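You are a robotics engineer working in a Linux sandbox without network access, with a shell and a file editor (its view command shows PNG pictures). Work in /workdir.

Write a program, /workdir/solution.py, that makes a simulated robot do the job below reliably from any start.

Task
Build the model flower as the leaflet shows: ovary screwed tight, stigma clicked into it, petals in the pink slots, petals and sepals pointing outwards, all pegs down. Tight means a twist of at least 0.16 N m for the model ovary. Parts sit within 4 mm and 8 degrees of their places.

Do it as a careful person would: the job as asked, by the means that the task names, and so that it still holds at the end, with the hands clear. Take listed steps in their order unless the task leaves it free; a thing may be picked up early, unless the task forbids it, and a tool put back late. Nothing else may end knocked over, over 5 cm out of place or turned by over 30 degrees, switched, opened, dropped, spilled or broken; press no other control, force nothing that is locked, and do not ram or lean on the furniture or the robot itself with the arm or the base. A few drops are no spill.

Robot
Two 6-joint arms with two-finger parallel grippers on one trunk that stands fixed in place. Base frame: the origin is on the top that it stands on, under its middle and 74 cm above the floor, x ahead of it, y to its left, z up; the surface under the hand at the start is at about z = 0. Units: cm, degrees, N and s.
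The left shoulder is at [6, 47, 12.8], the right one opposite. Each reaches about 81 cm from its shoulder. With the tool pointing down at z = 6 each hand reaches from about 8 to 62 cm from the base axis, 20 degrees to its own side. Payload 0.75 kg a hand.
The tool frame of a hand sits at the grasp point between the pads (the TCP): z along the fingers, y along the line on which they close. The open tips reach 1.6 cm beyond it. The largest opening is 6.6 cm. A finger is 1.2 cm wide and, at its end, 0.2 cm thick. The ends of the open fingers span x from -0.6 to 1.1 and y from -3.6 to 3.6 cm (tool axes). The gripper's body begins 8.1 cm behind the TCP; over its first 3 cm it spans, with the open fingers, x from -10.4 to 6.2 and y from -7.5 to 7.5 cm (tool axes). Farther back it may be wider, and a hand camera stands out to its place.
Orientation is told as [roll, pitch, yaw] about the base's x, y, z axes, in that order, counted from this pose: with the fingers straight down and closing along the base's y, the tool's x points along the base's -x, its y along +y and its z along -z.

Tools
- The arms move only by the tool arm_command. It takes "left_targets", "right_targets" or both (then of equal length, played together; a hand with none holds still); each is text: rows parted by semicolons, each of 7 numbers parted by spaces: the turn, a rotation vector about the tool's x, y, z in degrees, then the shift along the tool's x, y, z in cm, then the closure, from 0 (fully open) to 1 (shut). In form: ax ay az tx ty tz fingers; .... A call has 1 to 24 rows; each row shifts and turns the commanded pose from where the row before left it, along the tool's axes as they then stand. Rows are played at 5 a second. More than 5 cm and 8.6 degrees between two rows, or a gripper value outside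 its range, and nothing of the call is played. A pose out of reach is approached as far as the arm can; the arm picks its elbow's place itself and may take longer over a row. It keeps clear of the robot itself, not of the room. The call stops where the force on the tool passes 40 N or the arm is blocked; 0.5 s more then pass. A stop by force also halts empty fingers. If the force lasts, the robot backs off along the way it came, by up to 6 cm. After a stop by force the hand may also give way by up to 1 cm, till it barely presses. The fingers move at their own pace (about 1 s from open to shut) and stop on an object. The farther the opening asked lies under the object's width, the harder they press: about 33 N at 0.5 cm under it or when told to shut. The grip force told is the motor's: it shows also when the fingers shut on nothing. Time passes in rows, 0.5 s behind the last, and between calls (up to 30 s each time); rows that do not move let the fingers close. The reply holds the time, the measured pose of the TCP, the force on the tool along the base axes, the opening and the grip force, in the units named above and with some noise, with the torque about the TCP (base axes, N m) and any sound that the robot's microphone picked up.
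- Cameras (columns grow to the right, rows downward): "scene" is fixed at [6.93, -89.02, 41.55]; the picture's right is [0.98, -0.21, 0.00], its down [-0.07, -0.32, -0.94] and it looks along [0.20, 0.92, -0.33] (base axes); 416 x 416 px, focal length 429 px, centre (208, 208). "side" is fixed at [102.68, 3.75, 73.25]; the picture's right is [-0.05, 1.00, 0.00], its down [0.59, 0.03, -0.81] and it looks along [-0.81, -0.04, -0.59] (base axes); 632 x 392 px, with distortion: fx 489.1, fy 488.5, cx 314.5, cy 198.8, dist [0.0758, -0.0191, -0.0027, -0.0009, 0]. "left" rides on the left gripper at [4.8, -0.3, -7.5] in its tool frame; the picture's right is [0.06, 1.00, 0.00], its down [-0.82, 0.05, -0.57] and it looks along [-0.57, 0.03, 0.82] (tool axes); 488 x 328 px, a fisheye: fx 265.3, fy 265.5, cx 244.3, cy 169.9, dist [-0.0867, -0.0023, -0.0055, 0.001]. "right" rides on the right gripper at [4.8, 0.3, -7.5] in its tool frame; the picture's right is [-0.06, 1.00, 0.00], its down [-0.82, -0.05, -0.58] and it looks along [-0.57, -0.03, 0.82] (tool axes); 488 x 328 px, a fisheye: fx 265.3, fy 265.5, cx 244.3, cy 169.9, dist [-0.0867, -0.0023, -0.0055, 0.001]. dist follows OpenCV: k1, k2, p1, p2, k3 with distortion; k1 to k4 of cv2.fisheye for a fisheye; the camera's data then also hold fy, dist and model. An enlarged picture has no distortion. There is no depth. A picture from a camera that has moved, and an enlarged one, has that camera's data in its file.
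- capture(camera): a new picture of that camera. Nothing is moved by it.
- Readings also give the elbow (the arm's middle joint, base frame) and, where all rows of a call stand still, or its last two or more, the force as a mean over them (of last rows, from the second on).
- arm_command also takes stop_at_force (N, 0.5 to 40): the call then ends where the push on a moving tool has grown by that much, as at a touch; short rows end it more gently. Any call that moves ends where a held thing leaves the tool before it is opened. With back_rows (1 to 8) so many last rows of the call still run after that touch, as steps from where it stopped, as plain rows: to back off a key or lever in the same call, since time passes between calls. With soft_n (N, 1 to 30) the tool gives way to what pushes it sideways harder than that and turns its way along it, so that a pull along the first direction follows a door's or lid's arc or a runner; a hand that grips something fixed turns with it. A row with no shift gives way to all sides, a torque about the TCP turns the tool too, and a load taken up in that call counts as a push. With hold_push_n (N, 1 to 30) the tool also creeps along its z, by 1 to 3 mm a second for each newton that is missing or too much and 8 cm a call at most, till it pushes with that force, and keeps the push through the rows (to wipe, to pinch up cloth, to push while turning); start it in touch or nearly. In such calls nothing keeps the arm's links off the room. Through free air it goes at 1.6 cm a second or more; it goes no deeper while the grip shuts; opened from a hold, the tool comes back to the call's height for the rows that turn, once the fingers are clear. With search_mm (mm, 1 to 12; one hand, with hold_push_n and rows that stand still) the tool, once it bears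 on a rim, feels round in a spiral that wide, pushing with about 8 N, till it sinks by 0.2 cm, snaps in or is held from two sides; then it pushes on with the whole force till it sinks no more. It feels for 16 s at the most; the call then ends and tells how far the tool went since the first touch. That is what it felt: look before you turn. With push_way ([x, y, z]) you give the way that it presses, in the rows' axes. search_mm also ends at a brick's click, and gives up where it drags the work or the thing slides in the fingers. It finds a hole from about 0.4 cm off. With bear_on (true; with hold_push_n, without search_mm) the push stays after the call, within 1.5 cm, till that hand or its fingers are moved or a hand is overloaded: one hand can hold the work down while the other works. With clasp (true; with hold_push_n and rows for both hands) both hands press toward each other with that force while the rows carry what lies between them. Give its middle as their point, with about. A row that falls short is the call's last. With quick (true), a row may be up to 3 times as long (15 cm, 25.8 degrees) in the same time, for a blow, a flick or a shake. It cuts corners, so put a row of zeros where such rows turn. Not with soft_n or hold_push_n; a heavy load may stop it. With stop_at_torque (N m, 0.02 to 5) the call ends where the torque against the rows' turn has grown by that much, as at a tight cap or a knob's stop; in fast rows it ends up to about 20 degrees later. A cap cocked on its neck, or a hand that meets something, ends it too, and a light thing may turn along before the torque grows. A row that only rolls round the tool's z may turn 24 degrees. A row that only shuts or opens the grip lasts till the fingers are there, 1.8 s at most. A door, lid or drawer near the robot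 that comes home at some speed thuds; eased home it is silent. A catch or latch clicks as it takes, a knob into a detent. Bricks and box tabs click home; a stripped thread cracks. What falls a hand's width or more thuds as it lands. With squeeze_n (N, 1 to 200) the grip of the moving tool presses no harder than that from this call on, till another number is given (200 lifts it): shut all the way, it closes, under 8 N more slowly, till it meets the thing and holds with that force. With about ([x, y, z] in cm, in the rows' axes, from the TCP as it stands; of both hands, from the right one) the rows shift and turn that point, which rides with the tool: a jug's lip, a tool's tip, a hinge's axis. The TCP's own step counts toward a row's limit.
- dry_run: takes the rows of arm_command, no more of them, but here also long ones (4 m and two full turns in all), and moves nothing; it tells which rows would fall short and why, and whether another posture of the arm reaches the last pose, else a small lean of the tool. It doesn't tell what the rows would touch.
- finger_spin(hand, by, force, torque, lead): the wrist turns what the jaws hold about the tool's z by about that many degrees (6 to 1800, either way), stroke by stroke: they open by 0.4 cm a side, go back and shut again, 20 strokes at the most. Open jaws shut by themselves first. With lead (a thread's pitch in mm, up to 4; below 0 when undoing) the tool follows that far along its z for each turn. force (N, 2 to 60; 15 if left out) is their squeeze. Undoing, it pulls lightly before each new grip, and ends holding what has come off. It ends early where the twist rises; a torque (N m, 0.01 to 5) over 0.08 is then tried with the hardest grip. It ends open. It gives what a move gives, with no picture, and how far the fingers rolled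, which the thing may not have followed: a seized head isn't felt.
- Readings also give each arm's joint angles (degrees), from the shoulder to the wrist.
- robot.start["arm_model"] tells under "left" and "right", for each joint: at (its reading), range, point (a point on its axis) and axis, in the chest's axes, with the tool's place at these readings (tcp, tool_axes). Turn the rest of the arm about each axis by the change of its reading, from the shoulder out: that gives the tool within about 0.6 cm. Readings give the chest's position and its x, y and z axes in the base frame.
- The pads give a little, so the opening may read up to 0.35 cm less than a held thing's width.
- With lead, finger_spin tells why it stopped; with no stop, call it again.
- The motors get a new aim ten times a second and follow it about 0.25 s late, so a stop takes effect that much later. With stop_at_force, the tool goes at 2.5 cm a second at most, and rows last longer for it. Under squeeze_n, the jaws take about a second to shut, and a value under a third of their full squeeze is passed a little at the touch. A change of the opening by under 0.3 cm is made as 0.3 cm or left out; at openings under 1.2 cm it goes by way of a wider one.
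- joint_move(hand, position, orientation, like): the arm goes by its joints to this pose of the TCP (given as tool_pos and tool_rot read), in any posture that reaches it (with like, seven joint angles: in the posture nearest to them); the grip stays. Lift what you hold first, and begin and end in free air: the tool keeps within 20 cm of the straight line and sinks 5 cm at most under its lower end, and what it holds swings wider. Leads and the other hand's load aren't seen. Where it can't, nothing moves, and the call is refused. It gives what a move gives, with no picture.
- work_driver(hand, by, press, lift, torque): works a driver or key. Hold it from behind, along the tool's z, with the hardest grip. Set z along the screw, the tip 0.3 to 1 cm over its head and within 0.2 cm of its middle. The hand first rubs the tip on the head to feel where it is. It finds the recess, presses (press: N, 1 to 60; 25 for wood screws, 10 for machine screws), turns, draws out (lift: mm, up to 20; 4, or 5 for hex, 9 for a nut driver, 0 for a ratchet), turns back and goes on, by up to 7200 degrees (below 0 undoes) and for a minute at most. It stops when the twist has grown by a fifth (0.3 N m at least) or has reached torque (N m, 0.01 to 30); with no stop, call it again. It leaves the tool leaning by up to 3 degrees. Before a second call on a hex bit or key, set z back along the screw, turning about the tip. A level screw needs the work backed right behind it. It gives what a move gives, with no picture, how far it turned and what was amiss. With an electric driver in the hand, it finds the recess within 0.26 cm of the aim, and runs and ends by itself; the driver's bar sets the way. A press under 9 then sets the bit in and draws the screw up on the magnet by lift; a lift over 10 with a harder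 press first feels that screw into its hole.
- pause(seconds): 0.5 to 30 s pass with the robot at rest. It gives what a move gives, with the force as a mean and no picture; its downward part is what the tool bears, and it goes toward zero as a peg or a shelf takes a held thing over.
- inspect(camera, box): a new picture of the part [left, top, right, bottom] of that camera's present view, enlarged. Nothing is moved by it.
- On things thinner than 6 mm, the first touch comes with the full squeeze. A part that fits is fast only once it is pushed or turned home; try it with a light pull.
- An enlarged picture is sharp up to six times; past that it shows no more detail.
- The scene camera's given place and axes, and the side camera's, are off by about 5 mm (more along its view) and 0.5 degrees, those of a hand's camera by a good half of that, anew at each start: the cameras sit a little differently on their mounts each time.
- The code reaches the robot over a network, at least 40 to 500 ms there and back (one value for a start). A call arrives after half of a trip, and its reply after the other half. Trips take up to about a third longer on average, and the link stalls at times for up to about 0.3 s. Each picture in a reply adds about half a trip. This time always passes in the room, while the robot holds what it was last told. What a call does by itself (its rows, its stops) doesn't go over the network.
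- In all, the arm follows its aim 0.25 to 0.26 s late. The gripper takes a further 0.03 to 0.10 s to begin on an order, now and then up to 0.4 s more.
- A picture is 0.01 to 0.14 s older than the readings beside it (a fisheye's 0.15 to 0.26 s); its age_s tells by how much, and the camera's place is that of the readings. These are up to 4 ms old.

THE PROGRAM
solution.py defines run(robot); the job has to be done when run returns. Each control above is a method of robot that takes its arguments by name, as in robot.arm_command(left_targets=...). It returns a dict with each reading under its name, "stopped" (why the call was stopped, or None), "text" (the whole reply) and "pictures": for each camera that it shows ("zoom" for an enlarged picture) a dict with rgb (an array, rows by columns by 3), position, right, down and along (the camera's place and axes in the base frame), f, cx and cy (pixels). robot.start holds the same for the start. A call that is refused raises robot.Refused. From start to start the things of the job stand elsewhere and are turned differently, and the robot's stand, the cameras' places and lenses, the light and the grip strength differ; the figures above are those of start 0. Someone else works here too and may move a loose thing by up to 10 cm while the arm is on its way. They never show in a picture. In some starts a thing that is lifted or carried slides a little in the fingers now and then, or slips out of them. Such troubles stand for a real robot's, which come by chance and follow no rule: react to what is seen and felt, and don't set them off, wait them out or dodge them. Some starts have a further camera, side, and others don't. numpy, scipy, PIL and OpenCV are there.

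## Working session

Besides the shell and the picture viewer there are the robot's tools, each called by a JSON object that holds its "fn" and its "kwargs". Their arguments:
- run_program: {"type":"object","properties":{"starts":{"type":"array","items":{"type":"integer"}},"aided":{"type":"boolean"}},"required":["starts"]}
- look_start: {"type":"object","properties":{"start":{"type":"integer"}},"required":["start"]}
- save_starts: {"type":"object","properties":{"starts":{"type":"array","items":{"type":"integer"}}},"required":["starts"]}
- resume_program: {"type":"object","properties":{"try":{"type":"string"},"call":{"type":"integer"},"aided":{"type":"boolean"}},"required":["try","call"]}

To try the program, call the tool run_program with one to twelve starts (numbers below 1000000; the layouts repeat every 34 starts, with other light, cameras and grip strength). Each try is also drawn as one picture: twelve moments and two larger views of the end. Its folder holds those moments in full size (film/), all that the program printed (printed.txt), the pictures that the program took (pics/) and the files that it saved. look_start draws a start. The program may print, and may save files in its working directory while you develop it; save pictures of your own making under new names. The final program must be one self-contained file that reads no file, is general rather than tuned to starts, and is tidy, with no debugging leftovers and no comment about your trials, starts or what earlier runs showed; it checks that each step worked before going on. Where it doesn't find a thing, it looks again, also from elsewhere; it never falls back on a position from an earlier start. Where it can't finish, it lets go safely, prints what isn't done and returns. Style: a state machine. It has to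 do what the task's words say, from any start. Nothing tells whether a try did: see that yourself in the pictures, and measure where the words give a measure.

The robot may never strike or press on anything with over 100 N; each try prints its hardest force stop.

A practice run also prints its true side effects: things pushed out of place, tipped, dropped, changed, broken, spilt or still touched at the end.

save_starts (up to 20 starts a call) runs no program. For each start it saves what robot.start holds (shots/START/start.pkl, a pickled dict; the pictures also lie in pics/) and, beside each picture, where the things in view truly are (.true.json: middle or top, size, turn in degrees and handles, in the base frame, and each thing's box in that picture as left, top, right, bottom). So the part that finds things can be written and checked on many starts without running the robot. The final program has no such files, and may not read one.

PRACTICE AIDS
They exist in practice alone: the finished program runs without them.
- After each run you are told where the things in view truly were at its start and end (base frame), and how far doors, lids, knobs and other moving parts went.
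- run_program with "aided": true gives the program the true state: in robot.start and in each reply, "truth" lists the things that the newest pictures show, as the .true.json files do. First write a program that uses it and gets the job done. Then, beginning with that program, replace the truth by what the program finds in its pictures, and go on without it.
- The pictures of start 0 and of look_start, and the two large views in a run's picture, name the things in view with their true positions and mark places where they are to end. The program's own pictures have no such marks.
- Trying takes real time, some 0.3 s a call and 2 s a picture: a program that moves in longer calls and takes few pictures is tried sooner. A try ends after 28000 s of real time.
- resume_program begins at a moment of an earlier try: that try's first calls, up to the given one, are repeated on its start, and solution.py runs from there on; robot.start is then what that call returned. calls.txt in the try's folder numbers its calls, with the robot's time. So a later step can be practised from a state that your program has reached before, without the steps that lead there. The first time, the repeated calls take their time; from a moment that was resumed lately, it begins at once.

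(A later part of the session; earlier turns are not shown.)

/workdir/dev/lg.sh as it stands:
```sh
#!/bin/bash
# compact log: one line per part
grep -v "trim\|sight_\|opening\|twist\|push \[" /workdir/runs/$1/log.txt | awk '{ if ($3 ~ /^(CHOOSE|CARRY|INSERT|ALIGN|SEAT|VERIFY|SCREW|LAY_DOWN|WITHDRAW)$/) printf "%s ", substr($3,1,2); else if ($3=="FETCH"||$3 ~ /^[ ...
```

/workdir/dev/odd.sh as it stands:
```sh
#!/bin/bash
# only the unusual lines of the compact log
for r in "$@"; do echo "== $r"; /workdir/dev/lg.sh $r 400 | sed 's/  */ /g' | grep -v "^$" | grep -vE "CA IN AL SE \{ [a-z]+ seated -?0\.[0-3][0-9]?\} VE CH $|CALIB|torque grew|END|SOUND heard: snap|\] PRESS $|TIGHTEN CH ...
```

{"fn": "run_program", "kwargs": {"starts": [5039,5032,5033,5035,5036,5038,5041,5055,5056,5058,5063,5065]}}

```text
start 5039: the program ran to its end; ended at 753 s after 531 calls; force stops 0; side effects: none; picture: runs/055_start5039/film.png
truly, at the start (base frame, cm): flower model stand middle [27.5, -2.7, 6.3], turned 64.0 degrees; model petal middle [25.0, 32.5, 2.8], turned -70.0 degrees; model sepal middle [26.1, -21.5, 2.0], turned -90.0 degrees; model stamen middle [41.5, -21.5, 4.8], turned -90.0 degrees; model petal middle [27.9, 24.4, 2.8], turned -70.0 degrees; model sepal middle [26.1, -26.5, 2.0], turned -90.0 degrees; model stamen middle [41.5, -26.5, 4.8], turned -90.0 degrees; model petal middle [30.8, 16.3, 2.8], turned -70.0 degrees; model sepal middle [16.4, -28.5, 0.9], turned 7.0 degrees; model stamen middle [41.5, -31.5, 4.8], turned -90.0 degrees; model petal middle [35.4, 36.2, 2.8], turned -70.0 degrees; model sepal middle [21.1, -37.7, 1.8], turned -45.0 degrees; model stamen middle [41.5, -36.5, 4.8], turned -90.0 degrees; model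 petal middle [38.3, 28.1, 2.8], turned -70.0 degrees; model sepal middle [33.4, -43.4, 1.9], turned -27.0 degrees; model stamen middle [41.5, -41.5, 4.8], turned -90.0 degrees
truly, at the end (base frame, cm): flower model stand middle [27.6, -2.7, 6.3], turned 64.0 degrees; model petal middle [19.5, 1.2, 12.2], turned 64.0 degrees; model sepal middle [23.7, 4.7, 11.4], turned 28.0 degrees; model stamen middle [27.1, -6.0, 14.2], turned 52.0 degrees; model petal middle [31.8, -10.6, 12.2], turned -152.0 degrees; model sepal middle [35.0, -6.3, 11.4], turned -116.0 degrees; model stamen middle [26.0, 0.2, 14.2], turned 104.0 degrees; model petal middle [28.9, 6.2, 12.2], turned -8.0 degrees; model sepal middle [33.3, 3.3, 11.4], turned -44.0 degrees; model stamen middle [29.9, -0.3, 14.2], turned 62.0 degrees; model petal middle [21.4, -9.1, 12.2], turned 136.0 degrees; model sepal middle [26.4, -10.9, 11.4], turned 172.0 degrees; model stamen middle [24.3, -3.2, 14.2], turned -124.0 degrees; model petal middle [36.4, -1.2, 12.2], turned -80.0 degrees; model sepal middle [19.4, -4.1, 11.4], turned 100.0 degrees; model stamen middle [30.6, -4.1, 14.2], turned 21.0 degrees
the flower is built
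t 752.8 calls 531 pics 131

start 5032: the program ran to its end; ended at 1075 s after 652 calls; force stops 0; side effects: none; picture: runs/055_start5032/film.png
truly, at the start (base frame, cm): flower model stand middle [39.6, -4.7, 6.3], turned -78.0 degrees; model petal middle [23.1, 39.8, 1.4], turned 166.0 degrees; model sepal middle [26.1, -21.5, 2.0], turned -90.0 degrees; model stamen middle [41.5, -21.5, 4.8], turned -90.0 degrees; model petal middle [26.9, 26.7, 2.8], turned -85.0 degrees; model sepal middle [26.1, -26.5, 2.0], turned -90.0 degrees; model stamen middle [41.5, -26.5, 4.8], turned -90.0 degrees; model petal middle [27.6, 18.1, 2.8], turned -85.0 degrees; model sepal middle [23.1, -31.8, 1.9], turned -87.0 degrees; model stamen middle [41.5, -31.5, 4.8], turned -90.0 degrees; model petal middle [35.6, 39.2, 1.4], turned 146.0 degrees; model sepal middle [26.1, -36.5, 2.0], turned -90.0 degrees; model stamen middle [41.5, -36.5, 4.8], turned -90.0 degrees; model petal middle [37.8, 27.7, 2.8], turned -85.0 degrees; model sepal middle [26.1, -41.5, 2.0], turned -90.0 degrees; model stamen middle [41.5, -41.5, 4.8], turned -90.0 degrees
truly, at the end (base frame, cm): flower model stand middle [39.6, -4.7, 6.3], turned -78.0 degrees; model petal middle [44.0, -12.4, 12.2], turned -150.0 degrees; model sepal middle [45.2, 1.4, 11.4], turned -42.0 degrees; model stamen middle [36.4, -5.3, 14.2], turned 177.0 degrees; model petal middle [48.3, -2.9, 12.2], turned -78.0 degrees; model sepal middle [35.5, 2.5, 11.4], turned 30.0 degrees; model stamen middle [41.8, -2.2, 14.2], turned 63.0 degrees; model petal middle [31.5, -1.0, 12.2], turned 66.0 degrees; model sepal middle [38.7, -12.9, 11.4], turned 174.0 degrees; model stamen middle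 [39.2, -7.9, 14.2], turned 24.0 degrees; model petal middle [33.6, -11.3, 12.2], turned 138.0 degrees; model sepal middle [47.1, -8.1, 11.4], turned -114.0 degrees; model stamen middle [42.6, -6.0, 14.2], turned 140.0 degrees; model petal middle [40.6, 4.2, 12.2], turned -6.0 degrees; model sepal middle [31.5, -6.3, 11.4], turned 102.0 degrees; model stamen middle [38.0, -1.8, 14.2], turned -150.0 degrees
the flower is built
t 1074.8 calls 652 pics 146

start 5033: the program ran to its end; ended at 868 s after 587 calls; force stops 0; side effects: none; picture: runs/055_start5033/film.png
truly, at the start (base frame, cm): flower model stand middle [34.4, 0.9, 6.3], turned -15.0 degrees; model petal middle [26.2, 39.5, 1.4], turned -174.0 degrees; model sepal middle [30.8, -19.5, 2.0], turned -179.0 degrees; model stamen middle [41.5, -21.5, 4.8], turned -90.0 degrees; model petal middle [27.1, 29.5, 2.8], turned -91.0 degrees; model sepal middle [42.2, -47.6, 1.5], turned -5.0 degrees; model stamen middle [41.5, -26.5, 4.8], turned -90.0 degrees; model petal middle [26.9, 20.9, 2.8], turned -91.0 degrees; model sepal middle [8.2, -30.2, 0.9], turned 92.0 degrees; model stamen middle [41.5, -31.5, 4.8], turned -90.0 degrees; model petal middle [38.4, 37.8, 2.8], turned -91.0 degrees; model sepal middle [15.9, -36.9, 0.9], turned 102.0 degrees; model stamen middle [41.5, -36.5, 4.8], turned -90.0 degrees; model petal middle [38.1, 29.2, 2.8], turned -91.0 degrees; model sepal middle [22.0, -44.8, 1.9], turned -136.0 degrees; model stamen middle [41.5, -41.5, 4.8], turned -90.0 degrees
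truly, at the end (base frame, cm): flower model stand middle [34.0, 1.4, 6.3], turned -61.0 degrees; model petal middle [40.5, -4.8, 12.2], turned -133.0 degrees; model sepal middle [26.7, -2.5, 11.4], turned 119.0 degrees; model stamen middle [34.6, -1.8, 14.2], turned 159.0 degrees; model petal middle [25.2, 2.5, 12.2], turned 83.0 degrees; model sepal middle [42.2, 0.3, 11.4], turned -97.0 degrees; model stamen middle [31.1, -0.1, 14.2], turned 179.0 degrees; model petal middle [32.4, 10.2, 12.2], turned 11.0 degrees; model sepal middle [37.6, 8.9, 11.4], turned -25.0 degrees; model stamen middle [31.7, 3.7, 14.2], turned 167.0 degrees; model petal middle [30.2, -6.7, 12.2], turned 155.0 degrees; model sepal middle [35.6, -6.7, 11.4], turned -169.0 degrees; model stamen middle [35.4, 4.4, 14.2], turned 95.0 degrees; model petal middle [41.9, 5.7, 12.2], turned -61.0 degrees; model sepal middle [28.0, 7.1, 11.4], turned 47.0 degrees; model stamen middle [37.3, 1.0, 14.2], turned 141.0 degrees
the flower is built
t 868.0 calls 587 pics 131

start 5035: the program ran to its end; ended at 749 s after 529 calls; force stops 0; side effects: none; picture: runs/055_start5035/film.png
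truly, at the start (base frame, cm): flower model stand middle [30.3, 5.7, 6.3], turned -121.0 degrees; model petal middle [24.1, 43.0, 2.8], turned -100.0 degrees; model sepal middle [28.6, -14.0, 2.0], turned -138.0 degrees; model stamen middle [36.5, -16.5, 4.8], turned -90.0 degrees; model petal middle [22.7, 34.5, 2.8], turned -100.0 degrees; model sepal middle [21.1, -21.5, 2.0], turned -90.0 degrees; model stamen middle [36.5, -21.5, 4.8], turned -90.0 degrees; model petal middle [21.2, 26.0, 2.8], turned -100.0 degrees; model sepal middle [4.8, -23.5, 0.9], turned 65.0 degrees; model stamen middle [36.5, -26.5, 4.8], turned -90.0 degrees; model petal middle [39.4, 43.2, 1.4], turned 169.0 degrees; model sepal middle [11.6, -30.7, 0.9], turned 0.0 degrees; model stamen middle [36.5, -31.5, 4.8], turned -90.0 degrees; model petal middle [33.5, 32.7, 2.8], turned -100.0 degrees; model sepal middle [36.1, -41.6, 1.5], turned 6.0 degrees; model stamen middle [36.5, -36.5, 4.8], turned -90.0 degrees
truly, at the end (base frame, cm): flower model stand middle [30.3, 5.7, 6.3], turned -121.0 degrees; model petal middle [37.1, 11.5, 12.2], turned -49.0 degrees; model sepal middle [32.2, 13.7, 11.4], turned -13.0 degrees; model stamen middle [27.8, 3.5, 14.2], turned 72.0 degrees; model petal middle [38.0, 1.1, 12.2], turned -121.0 degrees; model sepal middle [33.6, -2.0, 11.4], turned -157.0 degrees; model stamen middle [31.1, 8.9, 14.2], turned -39.0 degrees; model petal middle [26.9, 13.9, 12.2], turned 23.0 degrees; model sepal middle [38.6, 6.4, 11.4], turned -85.0 degrees; model stamen middle [31.6, 2.6, 14.2], turned 83.0 degrees; model petal middle [21.4, 4.9, 12.2], turned 95.0 degrees; model sepal middle [24.1, 0.2, 11.4], turned 131.0 degrees; model stamen middle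 [27.5, 7.4, 14.2], turned 74.0 degrees; model petal middle [28.3, -3.0, 12.2], turned 167.0 degrees; model sepal middle [23.2, 10.0, 11.4], turned 59.0 degrees; model stamen middle [33.6, 6.0, 14.2], turned 154.0 degrees
the flower is built
t 748.5 calls 529 pics 126

start 5036: the program ran to its end; ended at 979 s after 522 calls; force stops 0; side effects: none; picture: runs/055_start5036/film.png
truly, at the start (base frame, cm): flower model stand middle [32.1, -1.8, 6.3], turned -165.0 degrees; model petal middle [21.2, 31.9, 1.4], turned -87.0 degrees; model sepal middle [26.0, -19.8, 2.0], turned -89.0 degrees; model stamen middle [41.5, -19.5, 4.8], turned -89.0 degrees; model petal middle [28.1, 23.9, 2.8], turned -81.0 degrees; model sepal middle [26.1, -24.8, 2.0], turned -89.0 degrees; model stamen middle [41.5, -24.5, 4.8], turned -89.0 degrees; model petal middle [29.4, 15.4, 2.8], turned -81.0 degrees; model sepal middle [12.7, -25.8, 0.9], turned -21.0 degrees; model stamen middle [41.6, -29.5, 4.8], turned -89.0 degrees; model petal middle [37.6, 34.0, 2.8], turned -81.0 degrees; model sepal middle [26.3, -34.8, 2.0], turned -89.0 degrees; model stamen middle [41.7, -34.5, 4.8], turned -89.0 degrees; model petal middle [38.9, 25.6, 2.8], turned -81.0 degrees; model sepal middle [22.9, -41.4, 1.9], turned -111.0 degrees; model stamen middle [41.8, -39.5, 4.8], turned -89.0 degrees
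truly, at the end (base frame, cm): flower model stand middle [31.7, -1.5, 6.3], turned -170.0 degrees; model petal middle [40.5, -2.8, 12.2], turned -98.0 degrees; model sepal middle [23.5, -0.3, 11.4], turned 82.0 degrees; model stamen middle [28.4, -1.1, 14.2], turned -22.0 degrees; model petal middle [35.7, 6.5, 12.2], turned -26.0 degrees; model sepal middle [37.6, -7.3, 11.4], turned -134.0 degrees; model stamen middle [31.1, 1.7, 14.2], turned -4.0 degrees; model petal middle [33.2, -10.3, 12.2], turned -170.0 degrees; model sepal middle [39.0, 2.3, 11.4], turned -62.0 degrees; model stamen middle [30.2, -4.5, 14.2], turned 100.0 degrees; model petal middle [23.8, -5.7, 12.2], turned 118.0 degrees; model sepal middle [30.3, 6.6, 11.4], turned 10.0 degrees; model stamen middle [34.6, 0.0, 14.2], turned 45.0 degrees; model petal middle [25.3, 4.7, 12.2], turned 46.0 degrees; model sepal middle [28.0, -9.0, 11.4], turned 154.0 degrees; model stamen middle [34.0, -3.8, 14.2], turned -13.0 degrees
the flower is built
t 978.7 calls 522 pics 125

start 5038: the program ran to its end; ended at 1125 s after 617 calls; force stops 0; side effects: none; picture: runs/055_start5038/film.png
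truly, at the start (base frame, cm): flower model stand middle [27.7, -2.2, 6.3], turned 85.0 degrees; model petal middle [25.6, 41.5, 1.4], turned -125.0 degrees; model sepal middle [23.8, -16.5, 1.5], turned 164.0 degrees; model stamen middle [43.6, -19.6, 4.8], turned -86.0 degrees; model petal middle [26.9, 28.8, 2.8], turned -94.0 degrees; model sepal middle [28.6, -25.7, 2.0], turned -86.0 degrees; model stamen middle [44.0, -24.6, 4.8], turned -86.0 degrees; model petal middle [26.4, 20.2, 2.8], turned -94.0 degrees; model sepal middle [14.2, -34.9, 0.9], turned 69.0 degrees; model stamen middle [44.3, -29.6, 4.8], turned -86.0 degrees; model petal middle [38.4, 36.7, 2.8], turned -94.0 degrees; model sepal middle [10.4, -28.1, 0.9], turned 102.0 degrees; model stamen middle [44.7, -34.6, 4.8], turned -86.0 degrees; model petal middle [37.9, 28.1, 2.8], turned -94.0 degrees; model sepal middle [36.7, -47.9, 1.2], turned 105.0 degrees; model stamen middle [45.0, -39.6, 4.8], turned -86.0 degrees
truly, at the end (base frame, cm): flower model stand middle [27.7, -2.2, 6.3], turned 85.0 degrees; model petal middle [34.5, -8.1, 12.2], turned -131.0 degrees; model sepal middle [29.6, -10.3, 11.4], turned -167.0 degrees; model stamen middle [25.2, 0.0, 14.2], turned 97.0 degrees; model petal middle [25.7, 6.5, 12.2], turned 13.0 degrees; model sepal middle [36.0, -2.9, 11.4], turned -95.0 degrees; model stamen middle [29.0, 0.8, 14.2], turned -47.0 degrees; model petal middle [35.4, 2.4, 12.2], turned -59.0 degrees; model sepal middle [20.6, -6.5, 11.4], turned 121.0 degrees; model stamen middle [24.9, -3.9, 14.2], turned 20.0 degrees; model petal middle [18.8, -1.5, 12.2], turned 85.0 degrees; model sepal middle [21.5, 3.2, 11.4], turned 49.0 degrees; model stamen middle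 [31.0, -2.5, 14.2], turned 179.0 degrees; model petal middle [24.3, -10.5, 12.2], turned 157.0 degrees; model sepal middle [31.0, 5.4, 11.4], turned -23.0 degrees; model stamen middle [28.5, -5.4, 14.2], turned -66.0 degrees
the flower is built
t 1125.2 calls 617 pics 145

start 5041: the program ran to its end; ended at 1178 s after 741 calls; force stops 0; side effects: none; picture: runs/055_start5041/film.png
truly, at the start (base frame, cm): flower model stand middle [35.4, -2.7, 6.3], turned -117.0 degrees; model petal middle [22.4, 40.2, 1.4], turned 146.0 degrees; model sepal middle [26.1, -21.5, 2.0], turned -90.0 degrees; model stamen middle [41.5, -21.5, 4.8], turned -90.0 degrees; model petal middle [25.1, 29.2, 2.8], turned -87.0 degrees; model sepal middle [26.1, -26.5, 2.0], turned -90.0 degrees; model stamen middle [41.5, -26.5, 4.8], turned -90.0 degrees; model petal middle [27.5, 17.0, 1.4], turned -49.0 degrees; model sepal middle [26.1, -31.5, 2.0], turned -90.0 degrees; model stamen middle [41.5, -31.5, 4.8], turned -90.0 degrees; model petal middle [35.6, 38.4, 2.8], turned -87.0 degrees; model sepal middle [16.9, -30.4, 0.9], turned -100.0 degrees; model stamen middle [41.5, -36.5, 4.8], turned -90.0 degrees; model petal middle [36.0, 29.8, 2.8], turned -87.0 degrees; model sepal middle [26.1, -41.5, 2.0], turned -90.0 degrees; model stamen middle [41.5, -41.5, 4.8], turned -90.0 degrees
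truly, at the end (base frame, cm): flower model stand middle [35.4, -2.7, 6.3], turned -117.0 degrees; model petal middle [43.4, -6.8, 12.2], turned -117.0 degrees; model sepal middle [43.6, -1.4, 11.4], turned -81.0 degrees; model stamen middle [32.5, -1.2, 14.2], turned -175.0 degrees; model petal middle [41.8, 3.6, 12.2], turned -45.0 degrees; model sepal middle [28.1, 1.1, 11.4], turned 63.0 degrees; model stamen middle [35.9, 0.5, 14.2], turned -141.0 degrees; model petal middle [34.0, -11.5, 12.2], turned 171.0 degrees; model sepal middle [39.2, -10.1, 11.4], turned -153.0 degrees; model stamen middle [38.7, -2.2, 14.2], turned 140.0 degrees; model petal middle [26.6, -4.1, 12.2], turned 99.0 degrees; model sepal middle [36.7, 5.5, 11.4], turned -9.0 degrees; model stamen middle [33.1, -5.0, 14.2], turned -166.0 degrees; model petal middle [31.4, 5.3, 12.2], turned 27.0 degrees; model sepal middle [29.5, -8.6, 11.4], turned 135.0 degrees; model stamen middle [36.9, -5.6, 14.2], turned -152.0 degrees
the flower is built
t 1177.7 calls 741 pics 197

start 5055: the program ran to its end; ended at 781 s after 558 calls; force stops 0; side effects: none; picture: runs/055_start5055/film.png
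truly, at the start (base frame, cm): flower model stand middle [35.8, -3.2, 6.3], turned -53.0 degrees; model petal middle [27.2, 36.7, 2.8], turned -89.0 degrees; model sepal middle [32.0, -18.8, 1.9], turned 165.0 degrees; model stamen middle [43.3, -22.5, 4.8], turned -95.0 degrees; model petal middle [27.3, 28.1, 2.8], turned -89.0 degrees; model sepal middle [27.5, -26.1, 2.0], turned -95.0 degrees; model stamen middle [42.9, -27.4, 4.8], turned -95.0 degrees; model petal middle [27.4, 19.5, 2.8], turned -89.0 degrees; model sepal middle [9.9, -27.1, 0.9], turned -19.0 degrees; model stamen middle [42.5, -32.4, 4.8], turned -95.0 degrees; model petal middle [38.3, 36.8, 2.8], turned -89.0 degrees; model sepal middle [26.7, -36.1, 2.0], turned -95.0 degrees; model stamen middle [42.0, -37.4, 4.8], turned -95.0 degrees; model petal middle [44.5, 27.1, 1.4], turned 78.0 degrees; model sepal middle [26.2, -41.0, 2.0], turned -95.0 degrees; model stamen middle [41.6, -42.4, 4.8], turned -95.0 degrees
truly, at the end (base frame, cm): flower model stand middle [35.8, -3.2, 6.3], turned -53.0 degrees; model petal middle [32.9, 5.2, 12.2], turned 19.0 degrees; model sepal middle [29.1, -8.2, 11.4], turned 127.0 degrees; model stamen middle [36.8, -6.4, 14.2], turned -31.0 degrees; model petal middle [43.0, -8.4, 12.2], turned -125.0 degrees; model sepal middle [29.0, 1.6, 11.4], turned 55.0 degrees; model stamen middle [33.0, -1.3, 14.2], turned 95.0 degrees; model petal middle [33.1, -11.8, 12.2], turned 163.0 degrees; model sepal middle [38.2, 4.7, 11.4], turned -17.0 degrees; model stamen middle [39.1, -3.2, 14.2], turned 57.0 degrees; model petal middle [26.8, -3.4, 12.2], turned 91.0 degrees; model sepal middle [44.0, -3.1, 11.4], turned -89.0 degrees; model stamen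 middle [33.1, -5.2, 14.2], turned 16.0 degrees; model petal middle [42.9, 2.2, 12.2], turned -53.0 degrees; model sepal middle [38.5, -11.1, 11.4], turned -161.0 degrees; model stamen middle [36.7, -0.1, 14.2], turned 84.0 degrees
the flower is built
t 781.2 calls 558 pics 132

start 5056: the program ran to its end; ended at 844 s after 547 calls; force stops 0; side effects: none; picture: runs/055_start5056/film.png
truly, at the start (base frame, cm): flower model stand middle [26.9, 1.5, 6.3], turned 127.0 degrees; model petal middle [19.9, 42.0, 0.5], turned 149.0 degrees; model sepal middle [26.1, -21.5, 2.0], turned -90.0 degrees; model stamen middle [41.5, -21.5, 4.8], turned -90.0 degrees; model petal middle [28.7, 29.7, 2.8], turned -87.0 degrees; model sepal middle [26.1, -26.5, 2.0], turned -90.0 degrees; model stamen middle [41.5, -26.5, 4.8], turned -90.0 degrees; model petal middle [29.2, 21.1, 2.8], turned -87.0 degrees; model sepal middle [26.1, -31.5, 2.0], turned -90.0 degrees; model stamen middle [41.5, -31.5, 4.8], turned -90.0 degrees; model petal middle [39.2, 38.9, 2.8], turned -87.0 degrees; model sepal middle [26.1, -36.5, 2.0], turned -90.0 degrees; model stamen middle [41.5, -36.5, 4.8], turned -90.0 degrees; model petal middle [39.7, 30.3, 2.8], turned -87.0 degrees; model sepal middle [26.1, -41.5, 2.0], turned -90.0 degrees; model stamen middle [41.5, -41.5, 4.8], turned -90.0 degrees
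truly, at the end (base frame, cm): flower model stand middle [26.9, 1.6, 6.3], turned 127.0 degrees; model petal middle [29.5, 10.1, 12.2], turned -17.0 degrees; model sepal middle [24.5, -6.4, 11.4], turned 163.0 degrees; model stamen middle [23.6, 1.5, 14.2], turned 30.0 degrees; model petal middle [35.8, 1.6, 12.2], turned -89.0 degrees; model sepal middle [33.5, 6.5, 11.4], turned -53.0 degrees; model stamen middle [29.6, -0.3, 14.2], turned 54.0 degrees; model petal middle [29.8, -6.9, 12.2], turned -161.0 degrees; model sepal middle [24.2, 9.4, 11.4], turned 19.0 degrees; model stamen middle [29.5, 3.6, 14.2], turned 96.0 degrees; model petal middle [19.6, 6.7, 12.2], turned 55.0 degrees; model sepal middle [33.7, -3.2, 11.4], turned -125.0 degrees; model stamen middle [25.9, -1.6, 14.2], turned -94.0 degrees; model petal middle [19.8, -3.8, 12.2], turned 127.0 degrees; model sepal middle [18.6, 1.5, 11.4], turned 91.0 degrees; model stamen middle [25.8, 4.7, 14.2], turned 78.0 degrees
the flower is built
t 843.7 calls 547 pics 131

start 5058: the program ran to its end; ended at 944 s after 540 calls; force stops 0; side effects: none; picture: runs/055_start5058/film.png
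truly, at the start (base frame, cm): flower model stand middle [25.4, 1.9, 6.3], turned -29.0 degrees; model petal middle [24.3, 40.5, 2.8], turned -93.0 degrees; model sepal middle [22.3, -14.1, 2.0], turned -89.0 degrees; model stamen middle [37.7, -13.9, 4.8], turned -89.0 degrees; model petal middle [23.8, 31.9, 2.8], turned -93.0 degrees; model sepal middle [22.3, -19.1, 2.0], turned -89.0 degrees; model stamen middle [37.7, -18.9, 4.8], turned -89.0 degrees; model petal middle [23.4, 23.3, 2.8], turned -93.0 degrees; model sepal middle [10.6, -34.0, 0.9], turned -164.0 degrees; model stamen middle [37.8, -23.9, 4.8], turned -89.0 degrees; model petal middle [37.9, 43.3, 1.4], turned -131.0 degrees; model sepal middle [22.5, -29.1, 2.0], turned -89.0 degrees; model stamen middle [37.9, -28.9, 4.8], turned -89.0 degrees; model petal middle [34.8, 31.3, 2.8], turned -93.0 degrees; model sepal middle [21.4, -39.3, 1.5], turned -19.0 degrees; model stamen middle [37.9, -33.9, 4.8], turned -89.0 degrees
truly, at the end (base frame, cm): flower model stand middle [25.4, 1.9, 6.3], turned -29.0 degrees; model petal middle [19.3, 8.5, 12.2], turned 43.0 degrees; model sepal middle [32.9, 5.5, 11.4], turned -65.0 degrees; model stamen middle [27.7, -0.5, 14.2], turned -92.0 degrees; model petal middle [34.2, 0.3, 12.2], turned -101.0 degrees; model sepal middle [17.3, 3.5, 11.4], turned 79.0 degrees; model stamen middle [23.9, -1.0, 14.2], turned -28.0 degrees; model petal middle [17.4, -1.9, 12.2], turned 115.0 degrees; model sepal middle [24.4, 10.1, 11.4], turned 7.0 degrees; model stamen middle [22.2, 2.6, 14.2], turned 169.0 degrees; model petal middle [29.7, 9.8, 12.2], turned -29.0 degrees; model sepal middle [31.1, -4.1, 11.4], turned -137.0 degrees; model stamen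 middle [28.4, 3.3, 14.2], turned 159.0 degrees; model petal middle [26.6, -6.9, 12.2], turned -173.0 degrees; model sepal middle [21.4, -5.3, 11.4], turned 151.0 degrees; model stamen middle [25.0, 5.2, 14.2], turned 98.0 degrees
the flower is built
t 943.7 calls 540 pics 129

start 5063: the program ran to its end; ended at 946 s after 535 calls; force stops 0; side effects: none; picture: runs/055_start5063/film.png
truly, at the start (base frame, cm): flower model stand middle [32.3, -1.9, 6.3], turned -6.0 degrees; model petal middle [26.6, 34.0, 2.8], turned -85.0 degrees; model sepal middle [26.6, -20.7, 2.0], turned -91.0 degrees; model stamen middle [42.1, -20.9, 4.8], turned -91.0 degrees; model petal middle [27.4, 25.5, 2.8], turned -85.0 degrees; model sepal middle [26.6, -25.7, 2.0], turned -91.0 degrees; model stamen middle [42.0, -25.9, 4.8], turned -91.0 degrees; model petal middle [28.1, 16.9, 2.8], turned -85.0 degrees; model sepal middle [9.2, -26.5, 0.9], turned 88.0 degrees; model stamen middle [41.9, -30.9, 4.8], turned -91.0 degrees; model petal middle [37.6, 35.0, 2.8], turned -85.0 degrees; model sepal middle [12.8, -33.6, 0.9], turned 77.0 degrees; model stamen middle [41.8, -35.9, 4.8], turned -91.0 degrees; model petal middle [38.3, 26.4, 2.8], turned -85.0 degrees; model sepal middle [26.4, -40.7, 2.0], turned -91.0 degrees; model stamen middle [41.8, -40.9, 4.8], turned -91.0 degrees
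truly, at the end (base frame, cm): flower model stand middle [32.3, -1.9, 6.3], turned -6.0 degrees; model petal middle [33.2, 7.0, 12.2], turned -6.0 degrees; model sepal middle [37.8, 4.3, 11.4], turned -42.0 degrees; model stamen middle [34.5, 0.6, 14.2], turned 92.0 degrees; model petal middle [24.1, 1.7, 12.2], turned 66.0 degrees; model sepal middle [39.9, -5.2, 11.4], turned -114.0 degrees; model stamen middle [29.1, -2.6, 14.2], turned -34.0 degrees; model petal middle [41.0, 0.0, 12.2], turned -78.0 degrees; model sepal middle [28.1, 5.3, 11.4], turned 30.0 degrees; model stamen middle [30.7, 1.0, 14.2], turned -106.0 degrees; model petal middle [36.8, -9.6, 12.2], turned -150.0 degrees; model sepal middle [31.5, -10.2, 11.4], turned 174.0 degrees; model stamen middle [32.0, -5.2, 14.2], turned -52.0 degrees; model petal middle [26.4, -8.6, 12.2], turned 138.0 degrees; model sepal middle [24.2, -3.7, 11.4], turned 102.0 degrees; model stamen middle [35.3, -3.2, 14.2], turned 156.0 degrees
the flower is built
t 945.8 calls 535 pics 127

start 5065: the program ran to its end; ended at 877 s after 603 calls; force stops 0; side effects: none; picture: runs/055_start5065/film.png
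truly, at the start (base frame, cm): flower model stand middle [33.8, 6.9, 6.3], turned -47.0 degrees; model petal middle [23.9, 48.2, 0.5], turned 81.0 degrees; model sepal middle [26.3, -13.6, 2.0], turned -88.0 degrees; model stamen middle [41.7, -13.2, 4.8], turned -88.0 degrees; model petal middle [27.4, 33.5, 2.8], turned -90.0 degrees; model sepal middle [26.4, -18.6, 2.0], turned -88.0 degrees; model stamen middle [41.8, -18.2, 4.8], turned -88.0 degrees; model petal middle [27.4, 24.9, 2.8], turned -90.0 degrees; model sepal middle [26.6, -23.6, 2.0], turned -88.0 degrees; model stamen middle [42.0, -23.2, 4.8], turned -88.0 degrees; model petal middle [38.4, 42.1, 2.8], turned -90.0 degrees; model sepal middle [15.8, -23.8, 0.9], turned -170.0 degrees; model stamen middle [42.1, -28.2, 4.8], turned -88.0 degrees; model petal middle [38.4, 33.5, 2.8], turned -90.0 degrees; model sepal middle [27.3, -35.6, 2.0], turned -5.0 degrees; model stamen middle [42.3, -33.2, 4.8], turned -88.0 degrees
truly, at the end (base frame, cm): flower model stand middle [33.8, 6.9, 6.3], turned -47.0 degrees; model petal middle [30.0, 15.0, 12.2], turned 25.0 degrees; model sepal middle [42.0, 7.8, 11.4], turned -83.0 degrees; model stamen middle [35.1, 3.9, 14.2], turned -15.0 degrees; model petal middle [24.9, 5.9, 12.2], turned 97.0 degrees; model sepal middle [26.5, 10.9, 11.4], turned 61.0 degrees; model stamen middle [34.4, 10.1, 14.2], turned -30.0 degrees; model petal middle [41.5, 2.5, 12.2], turned -119.0 degrees; model sepal middle [37.2, -0.7, 11.4], turned -155.0 degrees; model stamen middle [30.9, 8.5, 14.2], turned 135.0 degrees; model petal middle [32.0, -1.9, 12.2], turned 169.0 degrees; model sepal middle [35.4, 15.0, 11.4], turned -11.0 degrees; model stamen middle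 [31.3, 4.6, 14.2], turned 104.0 degrees; model petal middle [40.4, 12.9, 12.2], turned -47.0 degrees; model sepal middle [27.6, 1.3, 11.4], turned 133.0 degrees; model stamen middle [37.1, 7.3, 14.2], turned 145.0 degrees
the flower is built
t 876.9 calls 603 pics 143
```

```bash
cd /workdir; dev/odd.sh 055_start5033; grep -n "twist\|SCREW\|TIGHTEN\|STOPPED\|sight_stand" runs/055_start5033/log.txt | sed -n 1,70p | cut -c1-200
```

```text
== 055_start5033
[31 48] SURVEY { cpu 22.56} { missing {} boards 2 leaflet True} CH 
[52 85] FETCH ovary [46.3 18.5 1.6] [ 0.9 -0. -0.4] left 0/105 7.42 RELAY CA LA CH 
[66 123] FETCH ovary [ 8.3 13.6 1.8] [ 1. 0. -0.1] right 0/50 1.97 CA IN AL SE { ovary seated 0.4} VE CH SC SC SC SC 
[119 228] TIGHTEN SC 
[299 474] FETCH petal [26.6 39.3 1.4] [-0.3 -0.1 0.9] left 0/20 0.31 CA IN AL SE { petal seated 1.48} WI IN AL SE { petal seated -0.09} VE CH 
[443 659] PRESS { push 0.9 [ 0.01 -0.11 7.29] 0.99} { push 4.5 [ 0.01 -0.15 7.29] 0.99} { push 13.4 [ 0.04 -0.2 7.26] 0.99} { push 10.9 [ 0.1 -0.23 7.24] 0.98} { push 16.8 [ 0.1 -0.23 7.21] 0.98} { push 14.0 [ 0.17 -0.29 6.98] 0.9
[574 842] INSPECT { fitted ({'sepal': 5, 'petal': 5, 'stamen': 5, 'ovary': 1, 'stigma': 1}) loose []} { cpu 4.03} CH 
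[586 862] FINISH { the flower is built} { fitted ({'sepal': 5, 'petal': 5, 'stamen': 5, 'ovary': 1, 'stigma': 1}) loose []} 
27:[78 142]     sight_stand True pic 29 q 0.99 t 0.99 seen 0.56 n1 [-0.   -0.09 -0.01  0.2  -0.04  0.02]
30:[81 144]     sight_stand True pic 30 q 0.99 t 0.99 seen 0.57 n1 [ 0.   -0.   -0.01  0.05 -0.01  0.07]
35:[89 154]     sight_stand True pic 31 q 0.96 t 0.96 seen 0.74 n1 [0.04 0.03 0.03 0.21 0.28 0.06]
38:[89 154] SCREW
39:[91 155]     sight_stand True pic 32 q 0.97 t 0.97 seen 0.80 n1 [-0.03 -0.01  0.02  0.08  0.08 -0.05]
42:[99 175] SCREW
43:[101 176]     sight_stand True pic 33 q 0.95 t 0.89 seen 0.85 n1 [ 0.01  0.07 -0.05 -0.48 -0.67 -0.04]
46:[107 195] SCREW
47:[109 196]     sight_stand True pic 34 q 0.95 t 0.90 seen 0.84 n1 [ 0.12  0.18 -0.   -0.09 -0.16 -1.03]
50:[113 214] SCREW
51:[115 216]     sight_stand True pic 35 q 0.93 t 0.88 seen 0.85 n1 [-0.01 -0.03  0.02  0.04  0.01 -0.03]
54:[119 228] STOPPED stopped in row 9 (right hand): the torque grew by the amount asked; the commanded pose is now the measured one
55:[119 228] TIGHTEN
56:[121 230]     sight_stand True pic 36 q 0.91 t 0.84 seen 0.78 n2 [-0.06  0.39 -0.01 -0.27  0.07 -9.32]
59:[129 241] twist 0.01 [0.09 0.13 0.1  0.11]
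60:[130 242] twist 0.03 [0.09 0.13 0.1  0.11]
61:[131 244] twist 0.05 [0.09 0.13 0.1  0.11]
62:[132 245] twist -0.03 [0.09 0.13 0.1  0.11]
63:[133 246] twist 0.16 [0.09 0.13 0.1  0.11]
64:[134 247] twist 0.22 [0.09 0.13 0.1  0.11]
65:[135 248] twist 0.08 [0.09 0.13 0.1  0.11]
66:[136 249] twist -0.01 [0.09 0.13 0.1  0.11]
67:[137 250] twist -0.06 [0.09 0.13 0.1  0.11]
68:[138 251] twist 0.13 [0.09 0.13 0.1  0.11]
69:[139 252] twist -0.02 [0.09 0.13 0.1  0.11]
70:[140 253] twist 0.07 [0.09 0.13 0.1  0.11]
71:[140 253] SCREW
72:[142 255]     sight_stand True pic 37 q 0.96 t 0.89 seen 0.80 n2 [  0.07   0.05  -0.01   0.23  -0.42 -29.67]
75:[147 263] STOPPED stopped in row 2 (right hand): the torque grew by the amount asked; the commanded pose is now the measured one
76:[147 263] TIGHTEN
77:[149 264]     sight_stand True pic 38 q 0.96 t 0.91 seen 0.83 n1 [-0.07 -0.14 -0.    0.01  0.16 -2.89]
80:[156 272] twist 0.07 [0.09 0.13 0.1  0.11]
81:[157 273] twist 0.28 [0.09 0.13 0.1  0.11]
82:[158 274] twist 0.26 [0.09 0.13 0.1  0.11]
83:[159 276] twist 0.46 [0.09 0.13 0.1  0.11]
94:[173 302]     sight_stand True pic 41 q 1.00 t 0.99 seen 0.83 n1 [-0.08  0.05 -0.07 -0.32  0.35 -3.11]
97:[176 305]     sight_stand True pic 42 q 0.97 t 0.95 seen 0.53 n1 [ 0.04  0.01  0.   -0.08  0.16  0.05]
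102:[183 313]     sight_stand True pic 43 q 1.00 t 0.99 seen 0.77 n1 [-0.01 -0.03 -0.    0.09 -0.03  0.02]
114:[193 332]     sight_stand True pic 46 q 0.94 t 0.94 seen 0.63 n1 [ 0.   -0.02  0.08  0.01 -0.03 -0.14]
117:[196 335]     sight_stand True pic 47 q 0.94 t 0.91 seen 0.66 n1 [ 0.02 -0.01  0.01 -0.05  0.15  0.01]
122:[203 343]     sight_stand True pic 48 q 0.94 t 0.90 seen 0.75 n1 [-0.02  0.03  0.01 -0.03  0.06  0.02]
134:[215 362]     sight_stand True pic 51 q 0.95 t 0.93 seen 0.46 n1 [-0.02 -0.05 -0.01 -0.33  0.03  0.16]
137:[218 365]     sight_stand True pic 52 q 0.93 t 0.89 seen 0.57 n1 [-0.   -0.01  0.02 -0.13 -0.3  -0.08]
142:[226 374]     sight_stand True pic 53 q 0.97 t 0.93 seen 0.67 n1 [-0.    0.04 -0.04 -0.06  0.12 -0.03]
154:[240 396]     sight_stand True pic 56 q 0.96 t 0.96 seen 0.46 n1 [ 0.06  0.    0.05  0.2  -0.31 -0.17]
157:[243 399]     sight_stand True pic 57 q 0.94 t 0.93 seen 0.57 n1 [-0.05 -0.01 -0.02  0.27 -0.28 -0.02]
162:[252 410]     sight_stand True pic 58 q 0.97 t 0.97 seen 0.63 n1 [ 0.03 -0.01  0.02 -0.2  -0.16 -0.06]
174:[263 428]     sight_stand True pic 61 q 1.00 t 1.00 seen 0.29 n1 [-0.01  0.04 -0.17  0.42  0.19  0.11]
177:[266 431]     sight_stand True pic 62 q 0.97 t 0.97 seen 0.30 n1 [-0.01 -0.03  0.02  0.11  0.15  0.15]
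182:[273 440]     sight_stand True pic 63 q 0.98 t 0.97 seen 0.64 n1 [ 0.01  0.02  0.03 -0.28  0.2  -0.04]
194:[284 458]     sight_stand True pic 66 q 0.99 t 0.99 seen 0.72 n1 [-0.04  0.04  0.04 -0.04  0.08 -0.  ]
197:[287 462]     sight_stand True pic 67 q 0.98 t 0.98 seen 0.38 n1 [-0.04  0.   -0.    0.11 -0.12  0.06]
200:[290 464]     sight_stand True pic 68 q 0.98 t 0.97 seen 0.37 n1 [-0.06  0.   -0.05  0.07  0.09 -0.11]
205:[299 474]     sight_stand True pic 69 q 0.96 t 0.94 seen 0.68 n1 [ 0.07  0.01  0.04 -0.18 -0.13  0.13]
217:[309 492]     sight_stand True pic 72 q 0.99 t 0.98 seen 0.31 n1 [ 0.06 -0.   -0.04 -0.23 -0.01 -0.02]
220:[312 495]     sight_stand True pic 73 q 0.97 t 0.97 seen 0.23 n1 [-0.02  0.03  0.   -0.02  0.09 -0.14]
223:[319 501]     sight_stand True pic 74 q 0.95 t 0.95 seen 0.22 n1 [-0.01  0.01  0.02 -0.12 -0.05  0.08]
226:[326 507]     sight_stand True pic 75 q 0.92 t 0.92 seen 0.23 n1 [-0.   -0.01  0.   -0.04 -0.1  -0.02]
229:[333 512]     sight_stand True pic 76 q 0.94 t 0.94 seen 0.23 n1 [ 0.02  0.   -0.02  0.01 -0.01  0.  ]
236:[343 524]     sight_stand True pic 77 q 1.00 t 1.00 seen 0.24 n1 [ 0.01 -0.03 -0.01 -0.01  0.03  0.  ]
239:[346 527]     sight_stand True pic 78 q 0.92 t 0.92 seen 0.19 n1 [-0.02  0.03  0.01 -0.03 -0.01  0.04]
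244:[357 539]     sight_stand True pic 79 q 0.87 t 0.87 seen 0.56 n1 [-0.   -0.01  0.02  0.16  0.4  -0.08]
256:[367 555]     sight_stand True pic 82 q 0.95 t 0.95 seen 0.39 n1 [ 0.02 -0.05 -0.08  0.    0.21  0.05]
259:[370 559]     sight_stand True pic 83 q 0.89 t 0.89 seen 0.30 n1 [-0.03  0.06  0.02  0.03  0.07 -0.05]
264:[380 570]     sight_stand True pic 84 q 0.91 t 0.91 seen 0.55 n1 [-0.02 -0.04  0.06  0.37 -0.33  0.13]
276:[390 586]     sight_stand True pic 87 q 0.93 t 0.93 seen 0.50 n1 [ 0.06  0.04 -0.02 -0.16 -0.01  0.03]
279:[393 589]     sight_stand True pic 88 q 0.86 t 0.86 seen 0.26 n1 [-0.07 -0.   -0.01 -0.02 -0.02 -0.14]
284:[401 599]     sight_stand True pic 89 q 0.87 t 0.87 seen 0.51 n1 [ 0.02  0.01 -0.01 -0.15  0.09  0.06]
296:[411 616]     sight_stand True pic 92 q 0.95 t 0.95 seen 0.46 n1 [ 0.04 -0.07  0.02  0.15  0.08 -0.09]
299:[414 619]     sight_stand True pic 93 q 0.93 t 0.93 seen 0.25 n1 [-0.02  0.04  0.01 -0.11  0.04  0.1 ]
```

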